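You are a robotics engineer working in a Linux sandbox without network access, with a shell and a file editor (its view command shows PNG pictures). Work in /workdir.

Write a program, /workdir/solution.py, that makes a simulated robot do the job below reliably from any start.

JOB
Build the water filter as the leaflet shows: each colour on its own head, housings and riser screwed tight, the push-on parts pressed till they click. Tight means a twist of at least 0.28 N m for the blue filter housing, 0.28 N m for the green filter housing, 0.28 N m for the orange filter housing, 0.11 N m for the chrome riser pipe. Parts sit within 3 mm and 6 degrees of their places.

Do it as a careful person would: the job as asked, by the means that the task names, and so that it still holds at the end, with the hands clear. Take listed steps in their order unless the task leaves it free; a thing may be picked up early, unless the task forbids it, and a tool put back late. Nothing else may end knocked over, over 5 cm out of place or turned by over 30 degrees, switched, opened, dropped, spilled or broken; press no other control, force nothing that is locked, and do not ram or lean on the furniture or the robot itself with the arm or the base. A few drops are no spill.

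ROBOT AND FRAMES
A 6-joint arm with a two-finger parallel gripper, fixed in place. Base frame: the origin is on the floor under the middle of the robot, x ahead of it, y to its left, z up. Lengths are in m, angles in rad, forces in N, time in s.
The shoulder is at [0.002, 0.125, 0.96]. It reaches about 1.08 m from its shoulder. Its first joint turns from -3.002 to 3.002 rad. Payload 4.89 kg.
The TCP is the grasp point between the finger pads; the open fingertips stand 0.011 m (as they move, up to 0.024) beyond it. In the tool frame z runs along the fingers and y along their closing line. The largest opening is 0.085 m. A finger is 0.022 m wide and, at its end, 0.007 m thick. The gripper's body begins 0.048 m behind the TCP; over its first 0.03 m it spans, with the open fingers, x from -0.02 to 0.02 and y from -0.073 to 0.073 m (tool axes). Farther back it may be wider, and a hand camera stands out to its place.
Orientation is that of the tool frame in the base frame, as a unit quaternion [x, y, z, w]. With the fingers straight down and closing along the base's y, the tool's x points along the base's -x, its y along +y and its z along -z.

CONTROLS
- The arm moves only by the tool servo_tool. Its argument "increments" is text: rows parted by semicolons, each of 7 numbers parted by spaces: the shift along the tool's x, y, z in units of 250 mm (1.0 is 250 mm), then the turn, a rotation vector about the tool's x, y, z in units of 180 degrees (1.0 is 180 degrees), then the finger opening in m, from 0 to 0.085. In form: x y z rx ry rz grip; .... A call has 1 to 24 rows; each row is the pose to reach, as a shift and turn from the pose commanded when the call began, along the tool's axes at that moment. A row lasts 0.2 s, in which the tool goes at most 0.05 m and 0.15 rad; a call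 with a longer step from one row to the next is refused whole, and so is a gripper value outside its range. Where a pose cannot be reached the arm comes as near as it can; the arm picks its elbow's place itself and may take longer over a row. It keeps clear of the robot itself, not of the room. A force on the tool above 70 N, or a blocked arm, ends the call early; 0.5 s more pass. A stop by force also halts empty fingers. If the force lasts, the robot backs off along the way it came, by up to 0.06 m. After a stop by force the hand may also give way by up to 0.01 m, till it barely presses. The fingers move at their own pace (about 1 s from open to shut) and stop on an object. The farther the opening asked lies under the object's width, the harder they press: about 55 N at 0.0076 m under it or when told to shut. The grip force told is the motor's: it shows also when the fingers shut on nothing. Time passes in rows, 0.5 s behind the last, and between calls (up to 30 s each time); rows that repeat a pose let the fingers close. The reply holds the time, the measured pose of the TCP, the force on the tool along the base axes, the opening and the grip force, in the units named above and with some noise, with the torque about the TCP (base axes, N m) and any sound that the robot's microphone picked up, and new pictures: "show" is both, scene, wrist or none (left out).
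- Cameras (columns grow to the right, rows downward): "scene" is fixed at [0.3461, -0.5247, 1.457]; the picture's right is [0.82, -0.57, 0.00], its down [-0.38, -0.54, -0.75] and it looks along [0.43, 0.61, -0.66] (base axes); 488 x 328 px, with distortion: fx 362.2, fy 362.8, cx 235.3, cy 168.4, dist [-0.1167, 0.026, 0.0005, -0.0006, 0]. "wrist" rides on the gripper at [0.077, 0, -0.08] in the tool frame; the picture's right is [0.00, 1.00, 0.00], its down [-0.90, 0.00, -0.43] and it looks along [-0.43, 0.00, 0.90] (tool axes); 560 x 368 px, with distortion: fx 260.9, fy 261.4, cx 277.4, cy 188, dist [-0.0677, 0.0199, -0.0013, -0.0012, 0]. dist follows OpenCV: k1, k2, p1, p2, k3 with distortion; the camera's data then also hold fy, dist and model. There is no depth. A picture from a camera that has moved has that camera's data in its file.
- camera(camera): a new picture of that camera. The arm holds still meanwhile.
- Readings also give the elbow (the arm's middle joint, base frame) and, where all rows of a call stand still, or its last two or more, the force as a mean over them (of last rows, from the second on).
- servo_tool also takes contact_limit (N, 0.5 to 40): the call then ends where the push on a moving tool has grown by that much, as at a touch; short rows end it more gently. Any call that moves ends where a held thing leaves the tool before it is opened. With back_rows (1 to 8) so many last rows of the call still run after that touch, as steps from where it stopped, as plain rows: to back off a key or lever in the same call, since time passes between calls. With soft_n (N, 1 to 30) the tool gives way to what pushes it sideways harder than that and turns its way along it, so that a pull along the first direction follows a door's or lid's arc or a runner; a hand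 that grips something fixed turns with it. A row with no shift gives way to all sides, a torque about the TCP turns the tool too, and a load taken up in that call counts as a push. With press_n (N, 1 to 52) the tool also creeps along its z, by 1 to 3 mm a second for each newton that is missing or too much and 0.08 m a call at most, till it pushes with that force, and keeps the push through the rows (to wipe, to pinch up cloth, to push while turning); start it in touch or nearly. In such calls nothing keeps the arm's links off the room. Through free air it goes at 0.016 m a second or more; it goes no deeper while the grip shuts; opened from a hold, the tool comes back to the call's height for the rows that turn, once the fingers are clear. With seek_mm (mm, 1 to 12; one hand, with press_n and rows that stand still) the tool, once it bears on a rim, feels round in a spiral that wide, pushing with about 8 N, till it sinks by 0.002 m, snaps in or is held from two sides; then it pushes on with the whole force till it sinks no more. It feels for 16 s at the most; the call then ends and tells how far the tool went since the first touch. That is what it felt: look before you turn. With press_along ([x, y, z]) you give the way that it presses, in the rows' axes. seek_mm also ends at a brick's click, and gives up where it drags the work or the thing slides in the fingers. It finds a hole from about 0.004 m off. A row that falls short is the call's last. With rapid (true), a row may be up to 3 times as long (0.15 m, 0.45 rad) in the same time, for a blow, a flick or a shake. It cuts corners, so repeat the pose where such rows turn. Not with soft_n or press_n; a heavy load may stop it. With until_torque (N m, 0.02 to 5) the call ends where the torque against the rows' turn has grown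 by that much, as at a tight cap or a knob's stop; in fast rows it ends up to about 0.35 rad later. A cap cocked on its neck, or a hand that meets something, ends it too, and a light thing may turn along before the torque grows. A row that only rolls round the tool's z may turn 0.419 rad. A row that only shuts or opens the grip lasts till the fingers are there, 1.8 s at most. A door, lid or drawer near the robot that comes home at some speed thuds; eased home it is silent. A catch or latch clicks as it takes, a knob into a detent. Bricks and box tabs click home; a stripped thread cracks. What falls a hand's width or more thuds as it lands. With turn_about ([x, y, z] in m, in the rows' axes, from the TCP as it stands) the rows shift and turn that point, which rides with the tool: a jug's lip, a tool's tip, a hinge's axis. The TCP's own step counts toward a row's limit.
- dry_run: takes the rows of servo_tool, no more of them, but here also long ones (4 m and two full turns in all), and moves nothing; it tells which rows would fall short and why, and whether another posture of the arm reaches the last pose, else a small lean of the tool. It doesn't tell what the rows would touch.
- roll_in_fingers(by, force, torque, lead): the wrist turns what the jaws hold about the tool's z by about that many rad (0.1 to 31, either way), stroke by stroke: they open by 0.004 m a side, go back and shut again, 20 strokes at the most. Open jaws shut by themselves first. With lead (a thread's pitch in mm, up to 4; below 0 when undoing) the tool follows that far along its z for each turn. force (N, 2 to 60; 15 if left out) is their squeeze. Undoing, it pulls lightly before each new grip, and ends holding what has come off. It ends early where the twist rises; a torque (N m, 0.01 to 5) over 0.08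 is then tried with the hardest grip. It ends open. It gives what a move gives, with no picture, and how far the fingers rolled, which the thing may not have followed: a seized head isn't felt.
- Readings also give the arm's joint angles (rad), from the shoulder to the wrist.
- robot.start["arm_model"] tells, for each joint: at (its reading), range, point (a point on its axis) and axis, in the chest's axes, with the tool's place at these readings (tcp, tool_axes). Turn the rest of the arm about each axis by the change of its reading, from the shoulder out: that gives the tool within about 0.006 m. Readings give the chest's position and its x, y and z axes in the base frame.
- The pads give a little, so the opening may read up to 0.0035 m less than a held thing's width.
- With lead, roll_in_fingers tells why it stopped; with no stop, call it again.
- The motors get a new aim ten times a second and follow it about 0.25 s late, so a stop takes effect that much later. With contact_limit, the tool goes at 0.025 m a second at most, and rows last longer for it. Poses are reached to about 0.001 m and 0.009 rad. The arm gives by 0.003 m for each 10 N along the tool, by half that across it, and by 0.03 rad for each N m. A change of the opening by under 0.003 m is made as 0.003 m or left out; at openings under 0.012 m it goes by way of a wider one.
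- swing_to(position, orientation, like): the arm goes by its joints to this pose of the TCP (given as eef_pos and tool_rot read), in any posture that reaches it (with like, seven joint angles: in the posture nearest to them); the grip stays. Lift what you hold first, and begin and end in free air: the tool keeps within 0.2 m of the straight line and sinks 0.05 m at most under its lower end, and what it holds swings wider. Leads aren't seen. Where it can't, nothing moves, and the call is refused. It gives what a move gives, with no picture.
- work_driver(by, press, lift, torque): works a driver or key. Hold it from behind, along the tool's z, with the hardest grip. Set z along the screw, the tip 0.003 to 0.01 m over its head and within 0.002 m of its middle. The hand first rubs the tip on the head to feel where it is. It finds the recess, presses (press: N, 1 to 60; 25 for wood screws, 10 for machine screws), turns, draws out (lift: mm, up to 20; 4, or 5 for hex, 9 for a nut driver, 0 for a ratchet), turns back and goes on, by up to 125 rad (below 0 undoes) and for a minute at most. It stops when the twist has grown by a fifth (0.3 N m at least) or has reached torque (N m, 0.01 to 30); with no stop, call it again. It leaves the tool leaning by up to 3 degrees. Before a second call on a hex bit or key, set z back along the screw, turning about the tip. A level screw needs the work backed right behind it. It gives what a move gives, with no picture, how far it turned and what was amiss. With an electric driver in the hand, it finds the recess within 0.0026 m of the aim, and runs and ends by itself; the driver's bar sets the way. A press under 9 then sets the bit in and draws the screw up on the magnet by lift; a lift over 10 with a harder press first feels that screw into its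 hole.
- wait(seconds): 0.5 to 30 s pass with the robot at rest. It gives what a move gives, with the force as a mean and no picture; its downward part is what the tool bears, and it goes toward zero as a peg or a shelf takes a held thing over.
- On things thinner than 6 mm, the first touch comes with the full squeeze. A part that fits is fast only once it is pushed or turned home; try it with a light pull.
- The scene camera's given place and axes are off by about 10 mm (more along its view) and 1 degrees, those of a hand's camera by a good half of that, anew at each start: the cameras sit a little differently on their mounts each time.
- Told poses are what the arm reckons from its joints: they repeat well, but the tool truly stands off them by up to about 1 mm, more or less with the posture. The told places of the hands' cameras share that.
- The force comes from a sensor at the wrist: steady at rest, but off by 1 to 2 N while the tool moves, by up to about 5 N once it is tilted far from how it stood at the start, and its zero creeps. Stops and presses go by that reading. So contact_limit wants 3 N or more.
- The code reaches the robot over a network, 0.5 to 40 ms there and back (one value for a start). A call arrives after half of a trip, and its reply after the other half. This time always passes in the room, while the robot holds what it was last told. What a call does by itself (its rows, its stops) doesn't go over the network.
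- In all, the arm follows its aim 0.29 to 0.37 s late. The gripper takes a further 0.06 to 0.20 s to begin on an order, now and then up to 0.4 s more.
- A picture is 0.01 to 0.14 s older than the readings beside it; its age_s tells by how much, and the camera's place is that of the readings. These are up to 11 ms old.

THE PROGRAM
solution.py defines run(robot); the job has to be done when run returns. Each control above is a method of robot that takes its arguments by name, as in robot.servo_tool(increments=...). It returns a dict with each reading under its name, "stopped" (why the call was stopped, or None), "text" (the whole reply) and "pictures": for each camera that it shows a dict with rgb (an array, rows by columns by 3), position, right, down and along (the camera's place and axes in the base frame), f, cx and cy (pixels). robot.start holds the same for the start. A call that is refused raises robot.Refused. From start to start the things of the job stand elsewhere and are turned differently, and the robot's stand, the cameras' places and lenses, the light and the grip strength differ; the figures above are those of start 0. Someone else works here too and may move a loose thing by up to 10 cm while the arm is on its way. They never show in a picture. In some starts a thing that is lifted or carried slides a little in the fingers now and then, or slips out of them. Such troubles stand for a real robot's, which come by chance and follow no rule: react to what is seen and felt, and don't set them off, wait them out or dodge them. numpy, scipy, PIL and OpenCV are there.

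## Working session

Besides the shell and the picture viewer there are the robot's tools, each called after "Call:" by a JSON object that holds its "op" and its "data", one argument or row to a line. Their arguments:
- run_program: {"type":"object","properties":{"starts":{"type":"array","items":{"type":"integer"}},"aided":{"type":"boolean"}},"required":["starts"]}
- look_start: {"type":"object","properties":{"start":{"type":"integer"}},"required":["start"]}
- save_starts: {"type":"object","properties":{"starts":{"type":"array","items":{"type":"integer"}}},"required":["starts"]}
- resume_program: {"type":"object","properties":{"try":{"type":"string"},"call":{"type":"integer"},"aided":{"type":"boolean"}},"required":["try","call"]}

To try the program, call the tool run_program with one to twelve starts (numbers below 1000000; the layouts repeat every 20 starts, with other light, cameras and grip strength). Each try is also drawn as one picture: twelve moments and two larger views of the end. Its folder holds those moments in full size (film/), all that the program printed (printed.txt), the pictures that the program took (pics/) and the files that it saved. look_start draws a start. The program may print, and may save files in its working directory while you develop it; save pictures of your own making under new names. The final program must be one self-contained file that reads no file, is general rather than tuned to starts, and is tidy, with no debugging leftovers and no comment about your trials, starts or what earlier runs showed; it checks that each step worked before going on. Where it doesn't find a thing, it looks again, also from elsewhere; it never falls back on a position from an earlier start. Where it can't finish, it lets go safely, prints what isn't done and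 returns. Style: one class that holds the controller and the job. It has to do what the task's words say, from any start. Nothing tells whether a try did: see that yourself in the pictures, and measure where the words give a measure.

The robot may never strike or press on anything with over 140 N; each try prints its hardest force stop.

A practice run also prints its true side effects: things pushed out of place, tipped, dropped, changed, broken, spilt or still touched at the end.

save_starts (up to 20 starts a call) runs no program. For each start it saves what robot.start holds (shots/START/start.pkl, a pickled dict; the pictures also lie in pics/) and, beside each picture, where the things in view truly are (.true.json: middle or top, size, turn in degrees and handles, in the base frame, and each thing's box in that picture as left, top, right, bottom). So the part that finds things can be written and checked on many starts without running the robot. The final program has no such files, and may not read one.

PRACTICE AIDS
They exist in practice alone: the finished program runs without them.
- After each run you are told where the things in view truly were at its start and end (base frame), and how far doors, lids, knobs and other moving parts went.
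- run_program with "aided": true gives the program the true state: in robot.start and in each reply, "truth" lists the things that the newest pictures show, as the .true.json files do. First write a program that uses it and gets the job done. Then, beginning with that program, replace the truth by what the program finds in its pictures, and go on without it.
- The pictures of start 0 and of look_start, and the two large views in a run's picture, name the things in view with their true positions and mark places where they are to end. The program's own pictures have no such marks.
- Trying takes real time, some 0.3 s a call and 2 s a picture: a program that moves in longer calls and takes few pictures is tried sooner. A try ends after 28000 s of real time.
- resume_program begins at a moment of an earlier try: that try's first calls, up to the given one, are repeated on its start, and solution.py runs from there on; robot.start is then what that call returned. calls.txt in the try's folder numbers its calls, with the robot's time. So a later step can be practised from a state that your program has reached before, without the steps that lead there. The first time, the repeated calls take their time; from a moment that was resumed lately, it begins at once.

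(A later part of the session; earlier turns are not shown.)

View /workdir/v/g0.png

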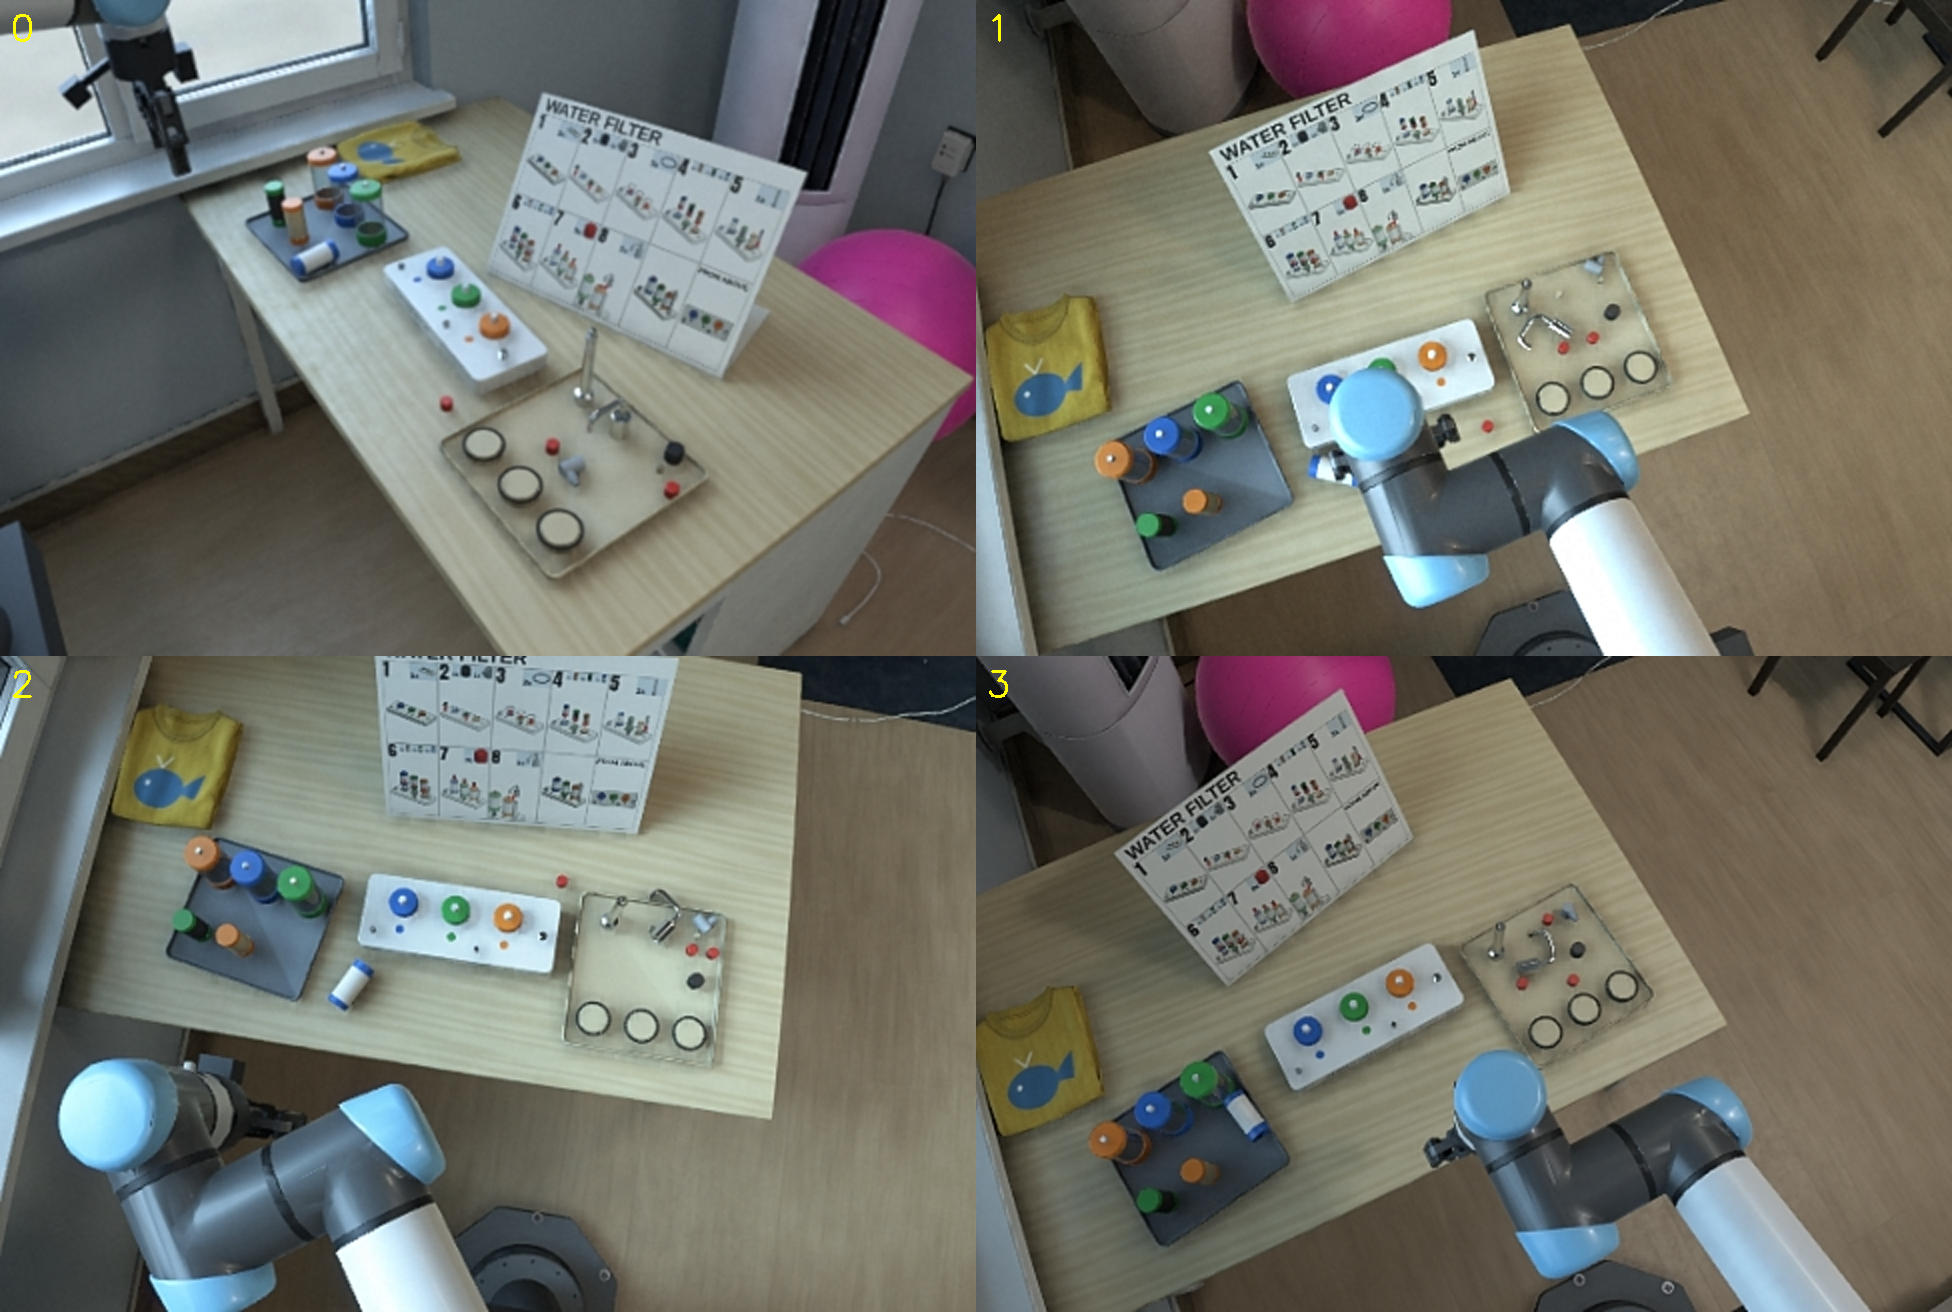

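View /workdir/v/g1.png

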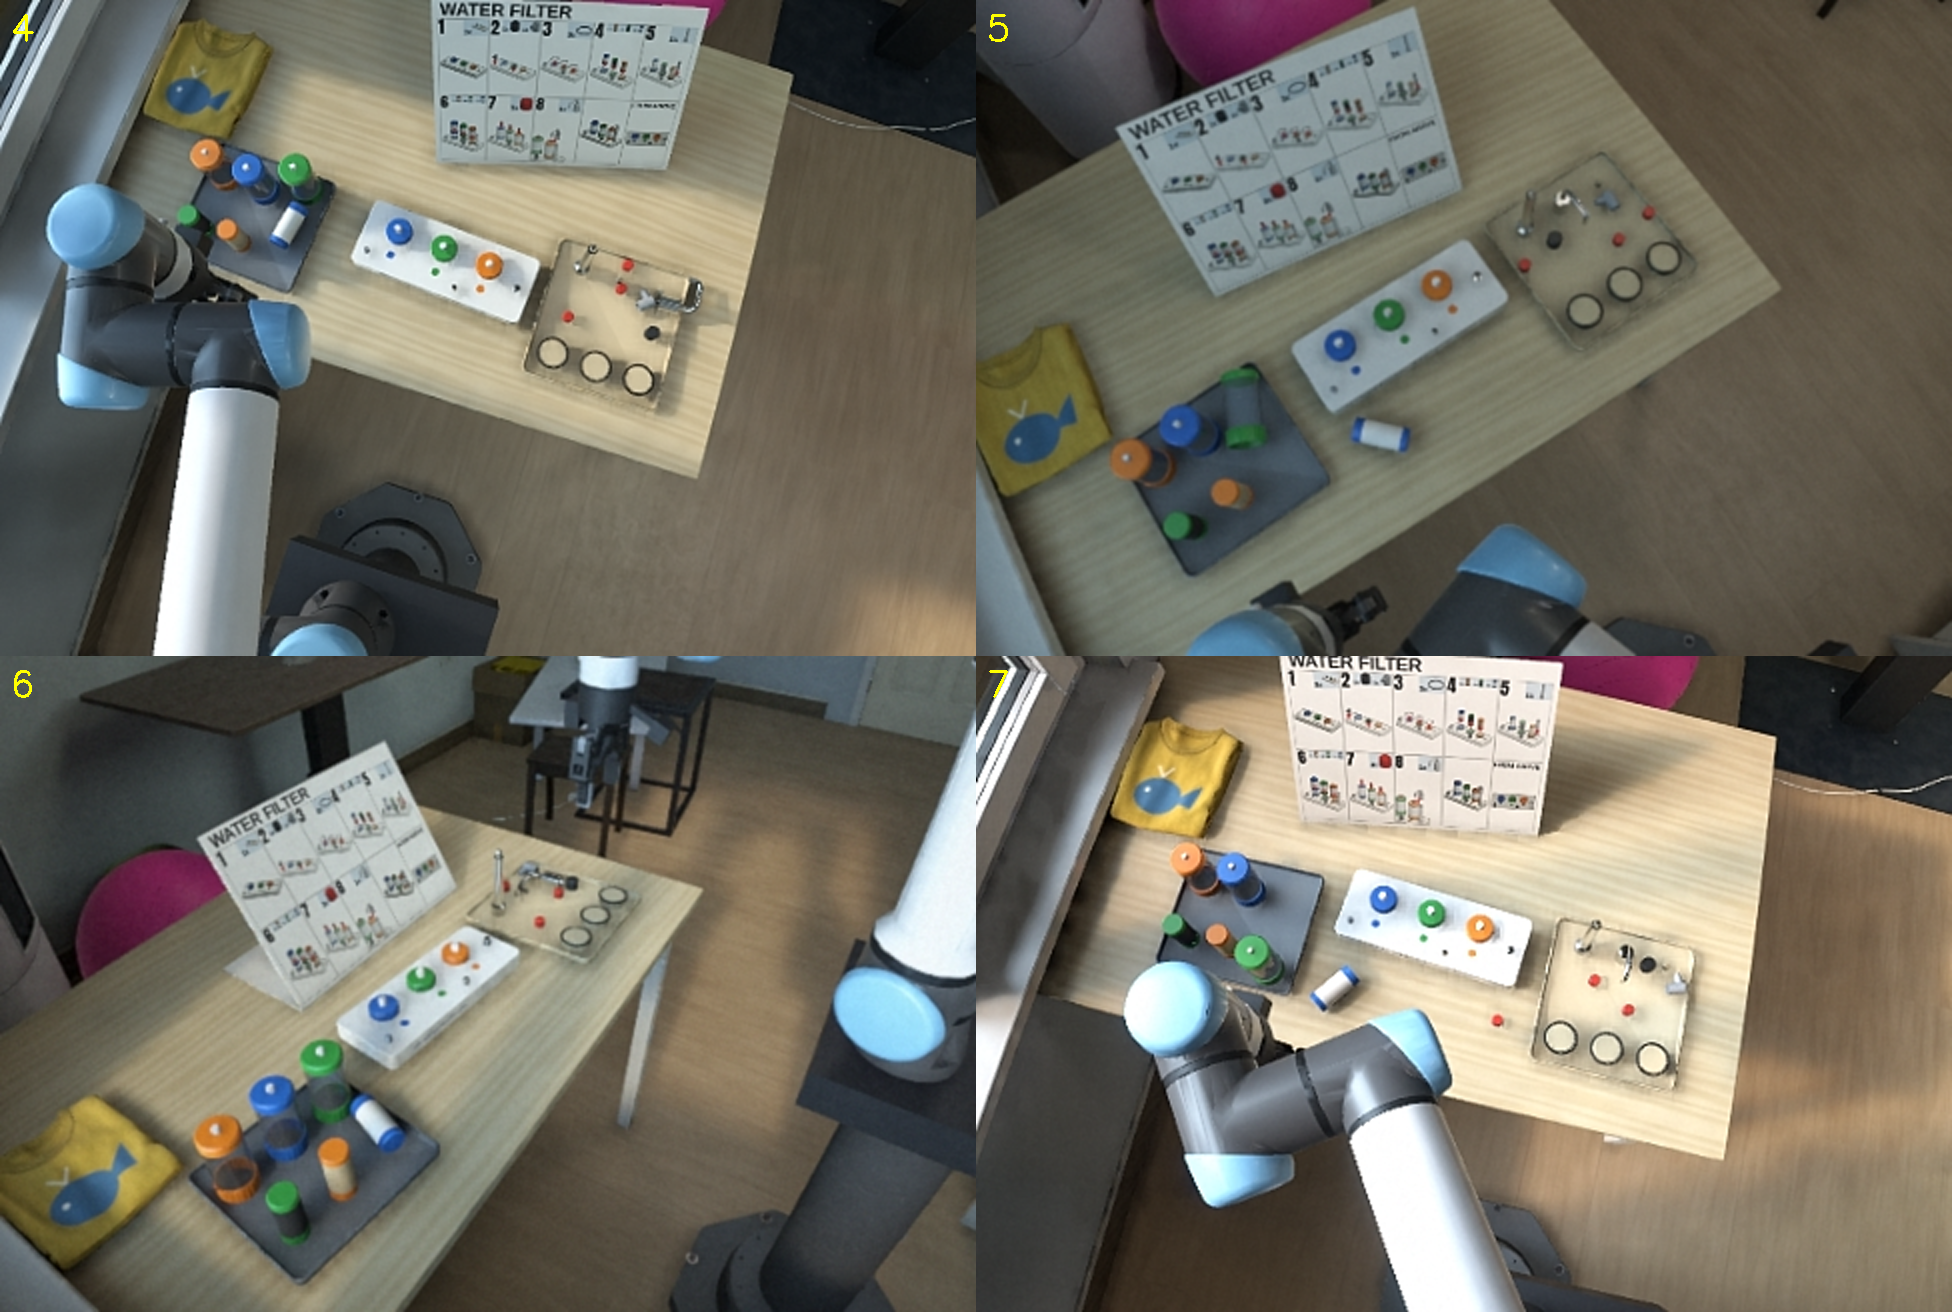

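View /workdir/v/g2.png

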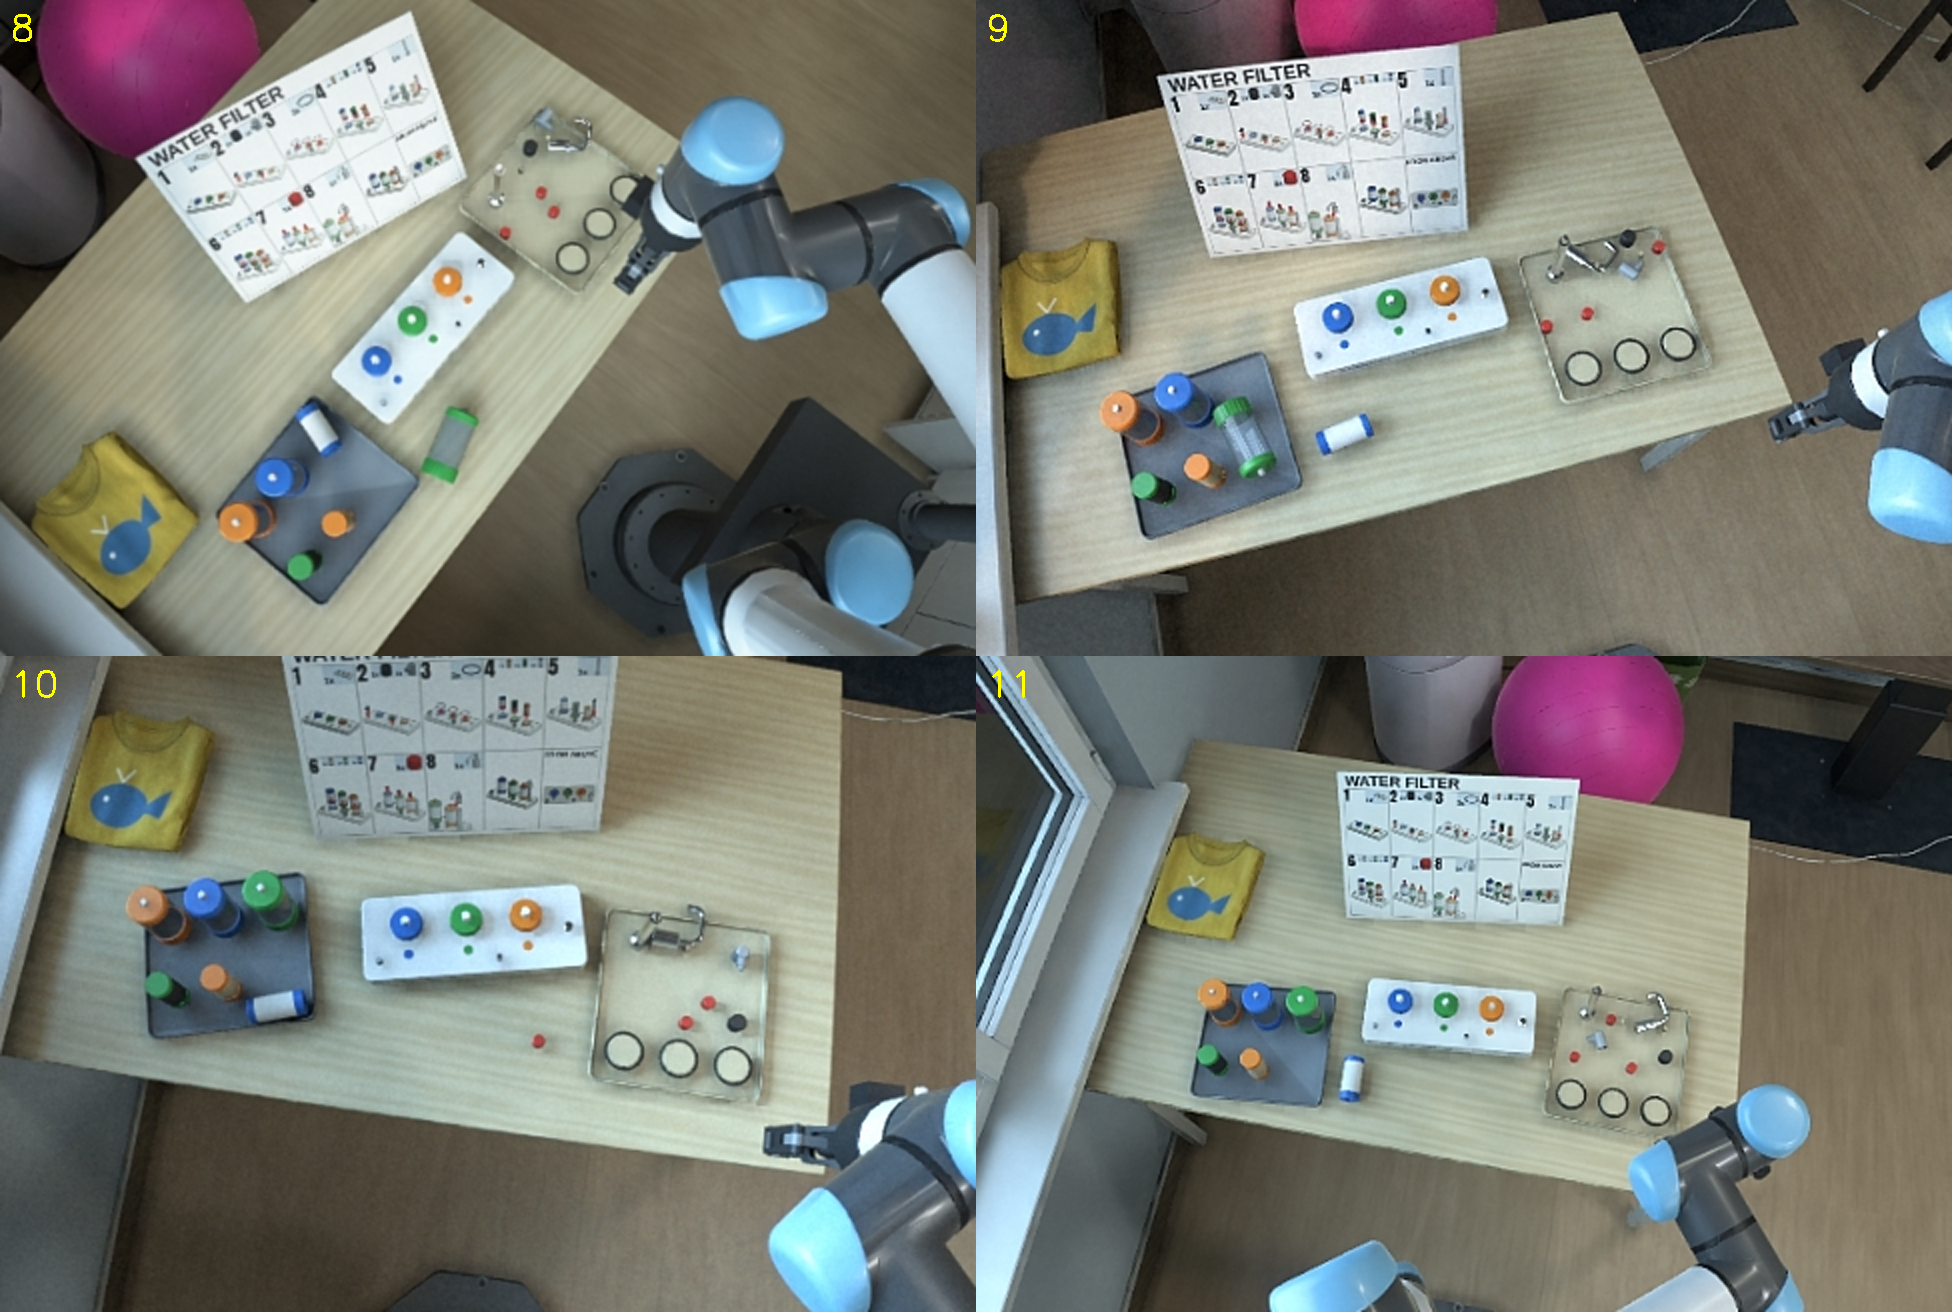

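Call:
{"op": "look_start", "data": {
  "start": 2
}}

```text
clock: 0.0
eef_pos: [0.3989, 0.4162, 1.0898]
tool_rot: [0.001, 1.0, 0.0, -0.001]
force: [0.0, 0.0, 0.0]
moment: [0.0, 0.0, 0.0]
opening: 0.0853
finger_force: 0.1
joint angles: [0.635, 0.075, 0.0, 1.628, 1.702, 1.569, 0.637]
elbow: [0.0809, 0.0241, 1.384]
chest position: [-0.0003, 0.0, 0.9601]
chest axes: [[1.0, -0.0002, 0.0], [0.0002, 1.0, 0.0], [0.0, 0.0, 1.0]]
pictures: runs/002_start2/pics/000_scene.png, runs/002_start2/pics/000_wrist.png
```

```bash
mkdir -p /workdir/dev && cd /workdir && cat > dev/base.py <<'E'
import numpy as np, cv2, pickle, os, time
from scipy.spatial.transform import Rotation as Rot

def down(yaw=0.0, pitch=0.0):
    """Tool pointing down; yaw about world z; pitch>0 swings the fingers forward."""
    return Rot.from_euler('z', yaw).as_matrix() @ Rot.from_euler('y', -pitch).as_matrix() @ np.diag([-1., 1., -1.])

class Arm:
    def __init__(self, robot):
        self.robot = robot
        self.r = robot.start
        self.p = np.array(self.r['eef_pos']); self.R = Rot.from_quat(self.r['tool_rot']).as_matrix()
        self.grip = min(0.085,self.r['opening'])
        self.log=[]
    def meas(self):
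        return np.array(self.r['eef_pos']), Rot.from_quat(self.r['tool_rot']).as_matrix()
    def rows(self, poses, **kw):
        txt=[]
        for p,R,g in poses:
            d=self.R.T@(p-self.p)/0.25; w=Rot.from_matrix(self.R.T@R).as_rotvec()/np.pi
            txt.append(' '.join('%.6f'%v for v in [*d,*w,g]))
        self.r=self.robot.servo_tool(increments='; '.join(txt), **kw)
        if self.r['stopped'] or 'press_n' in kw or 'soft_n' in kw:
            self.p,self.R=self.meas()
        else:
            self.p,self.R=np.array(poses[-1][0]),poses[-1][1]
        self.grip=poses[-1][2]
        return self.r
    def move(self, p, R=None, grip=None, step=0.045, astep=0.13, hold=0, **kw):
        p=np.array(p,float); R=self.R if R is None else R; g=self.grip if grip is None else grip
        p0,R0=self.p.copy(),self.R.copy()
        w=Rot.from_matrix(R0.T@R).as_rotvec()
        n=max(1,int(np.ceil(max(np.linalg.norm(p-p0)/step,np.linalg.norm(w)/astep))))
        poses=[(p0+(p-p0)*i/n,R0@Rot.from_rotvec(w*i/n).as_matrix(),g) for i in range(1,n+1)]+[(p,R,g)]*hold
        while poses:
            r=self.rows(poses[:24],**kw); poses=poses[24:]
            if r['stopped']: print('STOP',r['stopped']); break
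        return r
    def shot(self,cam='wrist',name=None):
        r=self.robot.camera(camera=cam)
        self.log.append((name,r))
        return r
E
cat dev/base.py - > solution.py <<'E'
def run(robot):
    a=Arm(robot)
    print(os.getcwd(), os.path.exists('/workdir/dev'))
    print(robot.start.get('truth'))
    def cam_at(c,R):
        return np.array(c)-R@np.array([0.077,0,-0.08])
    for c,pitch in [((0.62,0.2,1.1),0.5),((0.8,0.28,1.05),0.6),((0.8,0.12,1.05),0.6)]:
        R=down(0,pitch)
        r=a.move(cam_at(c,R),R,hold=1); print(r['text']); print(a.p)
        r=a.shot(); print(r['text']); print(r.keys())
    a.shot('scene')
    pickle.dump(a.log,open('log.pkl','wb'))
E
```

```text
(no output)
```

Call:
{"op": "run_program", "data": {
  "starts": [2],
  "aided": true
}}

```text
start 2: the program ran to its end; ended at 6 s after 7 calls; force stops 0; side effects: none; picture: runs/003_start2/film.png
truly, at the start (base frame, m): water filter base middle [0.73, 0.25, 0.759], turned -90.0 degrees; black sealing ring middle [0.613, 0.021, 0.75], turned -90.0 degrees; black sealing ring middle [0.612, -0.055, 0.75], turned -90.0 degrees; black sealing ring middle [0.612, -0.131, 0.75], turned -90.0 degrees; sediment cartridge middle [0.606, 0.404, 0.747], turned 154.0 degrees; blue filter housing middle [0.746, 0.576, 0.793], turned -100.0 degrees; red vent cap middle [0.83, 0.098, 0.737], turned 100.0 degrees; carbon cartridge middle [0.657, 0.669, 0.775], turned -100.0 degrees; green filter housing middle [0.732, 0.498, 0.793], turned -100.0 degrees; red vent cap middle [0.747, -0.123, 0.744], turned 176.0 degrees; mineral cartridge middle [0.644, 0.594, 0.775], turned -100.0 degrees; orange filter housing middle [0.76, 0.654, 0.793], turned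 -100.0 degrees; red vent cap middle [0.747, -0.157, 0.744], turned 0.0 degrees; chrome riser pipe middle [0.773, 0.015, 0.801], turned -90.0 degrees; chrome swivel spout middle [0.797, -0.064, 0.749], turned 71.0 degrees; grey inlet elbow middle [0.799, -0.141, 0.745], turned -43.0 degrees
truly, at the end (base frame, m): water filter base middle [0.73, 0.25, 0.759], turned -90.0 degrees; black sealing ring middle [0.613, 0.021, 0.75], turned -90.0 degrees; black sealing ring middle [0.612, -0.055, 0.75], turned -90.0 degrees; sediment cartridge middle [0.606, 0.404, 0.747], turned 154.0 degrees; blue filter housing middle [0.746, 0.576, 0.793], turned -100.0 degrees; carbon cartridge middle [0.657, 0.669, 0.775], turned -100.0 degrees; green filter housing middle [0.732, 0.498, 0.793], turned -100.0 degrees; mineral cartridge middle [0.644, 0.594, 0.775], turned -100.0 degrees; orange filter housing middle [0.76, 0.654, 0.793], turned -100.0 degrees; chrome riser pipe middle [0.773, 0.015, 0.801], turned -90.0 degrees; water filter leaflet middle [1.013, 0.201, 0.863], turned -85.0 degrees; beige fittings tray middle [0.692, -0.055, 0.741], turned -90.0 degrees
 0.751]}, {'name': 'mineral cartridge', 'centre': [0.644, 0.594, 0.775], 'size': [0.035, 0.035, 0.078], 'yaw': -100.0, 'tilt': 0, 'foot_top_z': [0.736, 0.814]}, {'name': 'orange filter housing', 'centre': [0.76, 0.654, 0.793], 'size': [0.055, 0.055, 0.113], 'yaw': -100.0, 'tilt': 0, 'foot_top_z': [0.736, 0.849]}, {'name': 'red vent cap', 'centre': [0.747, -0.157, 0.744], 'size': [0.018, 0.018, 0.015], 'yaw': 0.0, 'tilt': 0, 'foot_top_z': [0.736, 0.751]}, {'name': 'chrome riser pipe', 'centre': [0.773, 0.015, 0.801], 'size': [0.026, 0.026, 0.13], 'yaw': -90.0, 'tilt': 0, 'foot_top_z': [0.736, 0.866]}, {'name':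 'chrome swivel spout', 'centre': [0.797, -0.064, 0.749], 'size': [0.025, 0.072, 0.072], 'yaw': 71.0, 'tilt': 90, 'foot_top_z': [0.736, 0.762]}, {'name': 'grey inlet elbow', 'centre': [0.799, -0.141, 0.745], 'size': [0.019, 0.034, 0.03], 'yaw': -43.0, 'tilt': 90, 'foot_top_z': [0.733, 0.757]}]
clock: 2.7
eef_pos: [0.7259, 0.2, 1.0663]
tool_rot: [-0.001, 0.969, -0.001, 0.245]
force: [0.9, -2.0, -0.4]
moment: [0.24, 0.13, 0.18]
opening: 0.0853
finger_force: 0.0
joint angles: [0.119, 0.274, 0.0, 1.655, 2.421, 1.628, 0.103]
elbow: [0.174, 0.0209, 1.3689]
joints allow a turn about the tool's z of: [2.967, -3.142]
chest position: [-0.0003, 0.0, 0.9601]
chest axes: [[1.0, -0.0001, 0.0], [0.0001, 1.0, 0.0], [0.0, 0.0, 1.0]]
[0.7259279  0.2        1.06670916]
taken
dict_keys(['stopped', 'text', 'taken', 'truth', 'pictures'])
clock: 4.7
eef_pos: [0.9082, 0.2801, 1.0268]
tool_rot: [0.001, 0.955, 0.0, 0.296]
force: [0.5, -2.4, 0.0]
moment: [0.25, 0.11, 0.26]
opening: 0.0853
finger_force: 0.1
joint angles: [0.199, 0.752, 0.0, 1.075, 2.417, 1.682, 0.168]
elbow: [0.343, 0.064, 1.27]
joints allow a turn about the tool's z of: [2.793, -3.142]
chest position: [-0.0003, 0.0, 0.9601]
chest axes: [[1.0, 0.0, 0.0], [0.0, 1.0, 0.0], [0.0, 0.0, 1.0]]
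[0.90872224 0.28       1.02745062]
taken
dict_keys(['stopped', 'text', 'taken', 'truth', 'pictures'])
clock: 6.4
eef_pos: [0.9085, 0.1198, 1.0279]
tool_rot: [0.001, 0.955, 0.001, 0.297]
force: [1.3, -2.4, -0.4]
moment: [0.26, 0.2, 0.24]
opening: 0.0853
finger_force: 0.1
joint angles: [-0.021, 0.648, 0.0, 1.258, 2.506, 1.557, -0.014]
elbow: [0.3158, 0.0018, 1.299]
joints allow a turn about the tool's z of: [2.967, -2.967]
chest position: [-0.0003, 0.0, 0.9601]
chest axes: [[1.0, -0.0001, 0.0], [0.0001, 1.0, 0.0], [0.0, 0.0, 1.0]]
[0.90872224 0.12       1.02745062]
taken
dict_keys(['stopped', 'text', 'taken', 'truth', 'pictures'])
```

```bash
cd /workdir; ls -R runs/003_start2 | head -50; head -c 300 runs/003_start2/printed.txt; cat runs/003_start2/calls.txt | cut -c1-200; python3 -c "
import cv2,glob,numpy as np
f=sorted(glob.glob('runs/003_start2/pics/*wrist.png'));print(f)
for i,x in enumerate(f[-3:]): cv2.imwrite(f'v/l{i}.png',cv2.resize(cv2.imread(x)[::-1,::-1],None,fx=3,fy=3,interpolation=cv2.INTER_CUBIC))
"
```

```text
runs/003_start2:
calls.txt
film
film.png
log.pkl
pics
printed.txt
solution.py

runs/003_start2/film:
00_0s.png
01_0s.png
02_6s.png
03_6s.png
04_6s.png
05_6s.png
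06_6s.png
07_6s.png
08_6s.png
09_6s.png
10_6s.png
11_6s.png

runs/003_start2/pics:
000_scene.json
000_scene.png
000_wrist.json
000_wrist.png
002_wrist.json
002_wrist.png
004_wrist.json
004_wrist.png
007_wrist.json
007_wrist.png
008_scene.json
008_scene.png
/workdir/runs/003_start2 True
[{'name': 'water filter base', 'centre': [0.73, 0.25, 0.759], 'size': [0.31, 0.12, 0.059], 'yaw': -90.0, 'tilt': 0, 'foot_top_z': [0.73, 0.789]}, {'name': 'black sealing ring', 'centre': [0.613, 0.021, 0.75], 'size': [0.054, 0.054, 0.004], 'yaw': -90.0, 'tilt': 0, 'foot1 2.7 s servo_tool
2 2.7 s camera
3 4.7 s servo_tool
4 4.7 s camera
5 6.4 s servo_tool
6 6.4 s camera
7 6.5 s camera
['runs/003_start2/pics/000_wrist.png', 'runs/003_start2/pics/002_wrist.png', 'runs/003_start2/pics/004_wrist.png', 'runs/003_start2/pics/007_wrist.png']
```

View /workdir/v/l1.png

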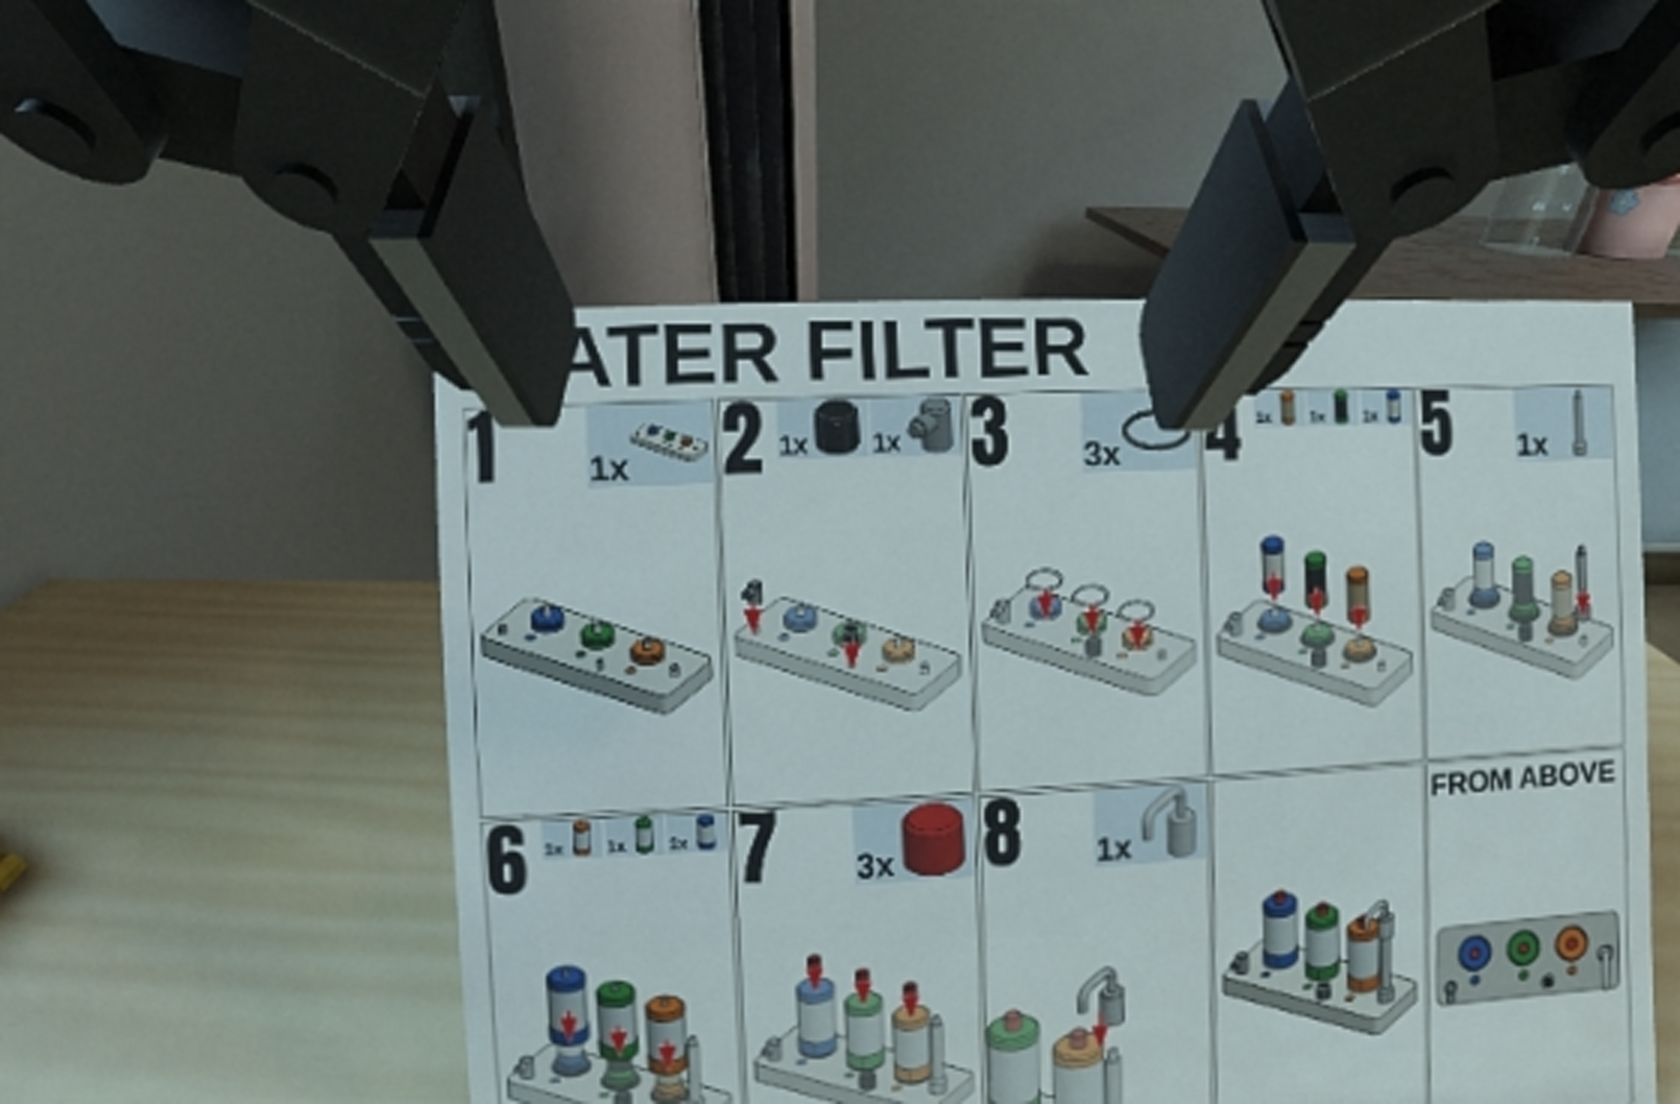

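```bash
cd /workdir; python3 -c "
import pickle
L=pickle.load(open('runs/003_start2/log.pkl','rb'))
seen=set()
for n,r in L:
    for t in r['truth']:
        if t['name'] not in seen: print(t); seen.add(t['name'])
"
cat dev/base.py - > solution.py <<'E'
def run(robot):
    a=Arm(robot)
    def cam_at(c,R):
        return np.array(c)-R@np.array([0.077,0,-0.08])
    a.move([0.7,0.2,1.1],down(0,0.6))
    R=down(0.087,0.72)
    for c in [(0.855,0.06,0.87),(0.85,0.19,0.87),(0.87,0.3,0.99)]:
        r=a.move(cam_at(c,R),R,hold=1)
        r=a.shot(name='leaf')
    a.move([0.75,0.2,1.05],down(0,0.3))
    R=down(0,-0.2)
    for c in [(0.68,0.35,0.93),(0.68,0.25,0.93),(0.68,0.14,0.93),(0.70,-0.12,0.91),(0.58,-0.05,0.90)]:
        r=a.move(cam_at(c,R),R,hold=1)
        r=a.shot(name='top')
    R=down(0,0.4)
    for c in [(0.58,0.14,0.89),(0.58,0.34,0.89),(0.5,0.55,0.93)]:
        r=a.move(cam_at(c,R),R,hold=1)
        r=a.shot(name='side')
    pickle.dump(a.log,open('log.pkl','wb'))
E
```

```text
{'name': 'water filter base', 'centre': [0.73, 0.25, 0.759], 'size': [0.31, 0.12, 0.059], 'yaw': -90.0, 'tilt': 0, 'foot_top_z': [0.73, 0.789]}
{'name': 'black sealing ring', 'centre': [0.613, 0.021, 0.75], 'size': [0.054, 0.054, 0.004], 'yaw': -90.0, 'tilt': 0, 'foot_top_z': [0.748, 0.752]}
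{'name': 'sediment cartridge', 'centre': [0.606, 0.404, 0.747], 'size': [0.035, 0.035, 0.078], 'yaw': 154.0, 'tilt': 90, 'foot_top_z': [0.73, 0.765]}
{'name': 'blue filter housing', 'centre': [0.746, 0.576, 0.793], 'size': [0.055, 0.055, 0.113], 'yaw': -100.0, 'tilt': 0, 'foot_top_z': [0.736, 0.849]}
{'name': 'red vent cap', 'centre': [0.83, 0.098, 0.737], 'size': [0.018, 0.018, 0.015], 'yaw': 100.0, 'tilt': 0, 'foot_top_z': [0.73, 0.745]}
{'name': 'carbon cartridge', 'centre': [0.657, 0.669, 0.775], 'size': [0.035, 0.035, 0.078], 'yaw': -100.0, 'tilt': 0, 'foot_top_z': [0.736, 0.814]}
{'name': 'green filter housing', 'centre': [0.732, 0.498, 0.793], 'size': [0.055, 0.055, 0.113], 'yaw': -100.0, 'tilt': 0, 'foot_top_z': [0.736, 0.849]}
{'name': 'mineral cartridge', 'centre': [0.644, 0.594, 0.775], 'size': [0.035, 0.035, 0.078], 'yaw': -100.0, 'tilt': 0, 'foot_top_z': [0.736, 0.814]}
{'name': 'orange filter housing', 'centre': [0.76, 0.654, 0.793], 'size': [0.055, 0.055, 0.113], 'yaw': -100.0, 'tilt': 0, 'foot_top_z': [0.736, 0.849]}
{'name': 'chrome riser pipe', 'centre': [0.773, 0.015, 0.801], 'size': [0.026, 0.026, 0.13], 'yaw': -90.0, 'tilt': 0, 'foot_top_z': [0.736, 0.866]}
{'name': 'chrome swivel spout', 'centre': [0.797, -0.064, 0.749], 'size': [0.025, 0.072, 0.072], 'yaw': 71.0, 'tilt': 90, 'foot_top_z': [0.736, 0.762]}
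{'name': 'grey inlet elbow', 'centre': [0.799, -0.141, 0.745], 'size': [0.019, 0.034, 0.03], 'yaw': -43.0, 'tilt': 90, 'foot_top_z': [0.733, 0.757]}
{'name': 'water filter leaflet', 'centre': [1.013, 0.201, 0.863], 'size': [0.42, 0.193, 0.265], 'yaw': -85.0, 'tilt': 0, 'foot_top_z': [0.73, 0.995]}
{'name': 'beige fittings tray', 'centre': [0.692, -0.055, 0.741], 'size': [0.24, 0.25, 0.023], 'yaw': -90.0, 'tilt': 0, 'foot_top_z': [0.73, 0.753]}
```

Call:
{"op": "run_program", "data": {
  "starts": [2],
  "aided": true
}}

```text
start 2: the program ran to its end; ended at 26 s after 24 calls; force stops 0; side effects: none; picture: runs/004_start2/film.png
truly, at the start (base frame, m): water filter base middle [0.73, 0.25, 0.759], turned -90.0 degrees; black sealing ring middle [0.613, 0.021, 0.75], turned -90.0 degrees; black sealing ring middle [0.612, -0.055, 0.75], turned -90.0 degrees; black sealing ring middle [0.612, -0.131, 0.75], turned -90.0 degrees; sediment cartridge middle [0.606, 0.404, 0.747], turned 154.0 degrees; blue filter housing middle [0.746, 0.576, 0.793], turned -100.0 degrees; red vent cap middle [0.83, 0.098, 0.737], turned 100.0 degrees; carbon cartridge middle [0.657, 0.669, 0.775], turned -100.0 degrees; green filter housing middle [0.732, 0.498, 0.793], turned -100.0 degrees; red vent cap middle [0.747, -0.123, 0.744], turned 176.0 degrees; mineral cartridge middle [0.644, 0.594, 0.775], turned -100.0 degrees; orange filter housing middle [0.76, 0.654, 0.793], turned -100.0 degrees; red vent cap middle [0.747, -0.157, 0.744], turned 0.0 degrees; chrome riser pipe middle [0.773, 0.015, 0.801], turned -90.0 degrees; chrome swivel spout middle [0.797, -0.064, 0.749], turned 71.0 degrees; grey inlet elbow middle [0.799, -0.141, 0.745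], turned -43.0 degrees
truly, at the end (base frame, m): water filter base middle [0.73, 0.25, 0.759], turned -90.0 degrees; black sealing ring middle [0.613, 0.021, 0.75], turned -90.0 degrees; black sealing ring middle [0.612, -0.055, 0.75], turned -90.0 degrees; black sealing ring middle [0.612, -0.131, 0.75], turned -90.0 degrees; sediment cartridge middle [0.606, 0.404, 0.747], turned 154.0 degrees; blue filter housing middle [0.746, 0.576, 0.793], turned -100.0 degrees; red vent cap middle [0.83, 0.098, 0.737], turned 100.0 degrees; carbon cartridge middle [0.657, 0.669, 0.775], turned -100.0 degrees; green filter housing middle [0.732, 0.498, 0.793], turned -100.0 degrees; red vent cap middle [0.747, -0.123, 0.744], turned 176.0 degrees; mineral cartridge middle [0.644, 0.594, 0.775], turned -100.0 degrees; orange filter housing middle [0.76, 0.654, 0.793], turned -100.0 degrees; red vent cap middle [0.747, -0.157, 0.744], turned 0.0 degrees; chrome riser pipe middle [0.81, -0.056, 0.757], turned 170.0 degrees; chrome swivel spout middle [0.797, -0.065, 0.749], turned 63.0 degrees; grey inlet elbow middle [0.799, -0.141, 0.745], turned -43.0 degrees
```

```bash
cd /workdir; cat > dev/vw.py <<'E'
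import pickle,cv2,numpy as np
def load(run): return pickle.load(open(f'runs/{run}/log.pkl','rb'))
def img(r,cam='wrist',flip=True):
    im=r['pictures'][cam]['rgb'][:,:,::-1]
    return np.ascontiguousarray(im[::-1,::-1] if flip else im)
def up(im,f): return cv2.resize(im,None,fx=f,fy=f,interpolation=cv2.INTER_CUBIC)
def grid(ims,n):
    h=max(i.shape[0] for i in ims); w=max(i.shape[1] for i in ims)
    ims=[cv2.copyMakeBorder(i,0,h-i.shape[0],0,w-i.shape[1],0) for i in ims]
    while len(ims)%n: ims.append(np.zeros_like(ims[0]))
    return np.vstack([np.hstack(ims[i:i+n]) for i in range(0,len(ims),n)])
E
python3 -c "
import sys; sys.path.insert(0,'dev')
from vw import *
L=load('004_start2')
ims=[img(r) for n,r in L]
cv2.imwrite('v/a.png',up(ims[0][130:,60:500],4))
cv2.imwrite('v/b.png',grid([up(i,1.7) for i in ims[1:7]],2))
cv2.imwrite('v/c.png',grid([up(i,1.7) for i in ims[7:]],2))
"
```

```text
(no output)
```

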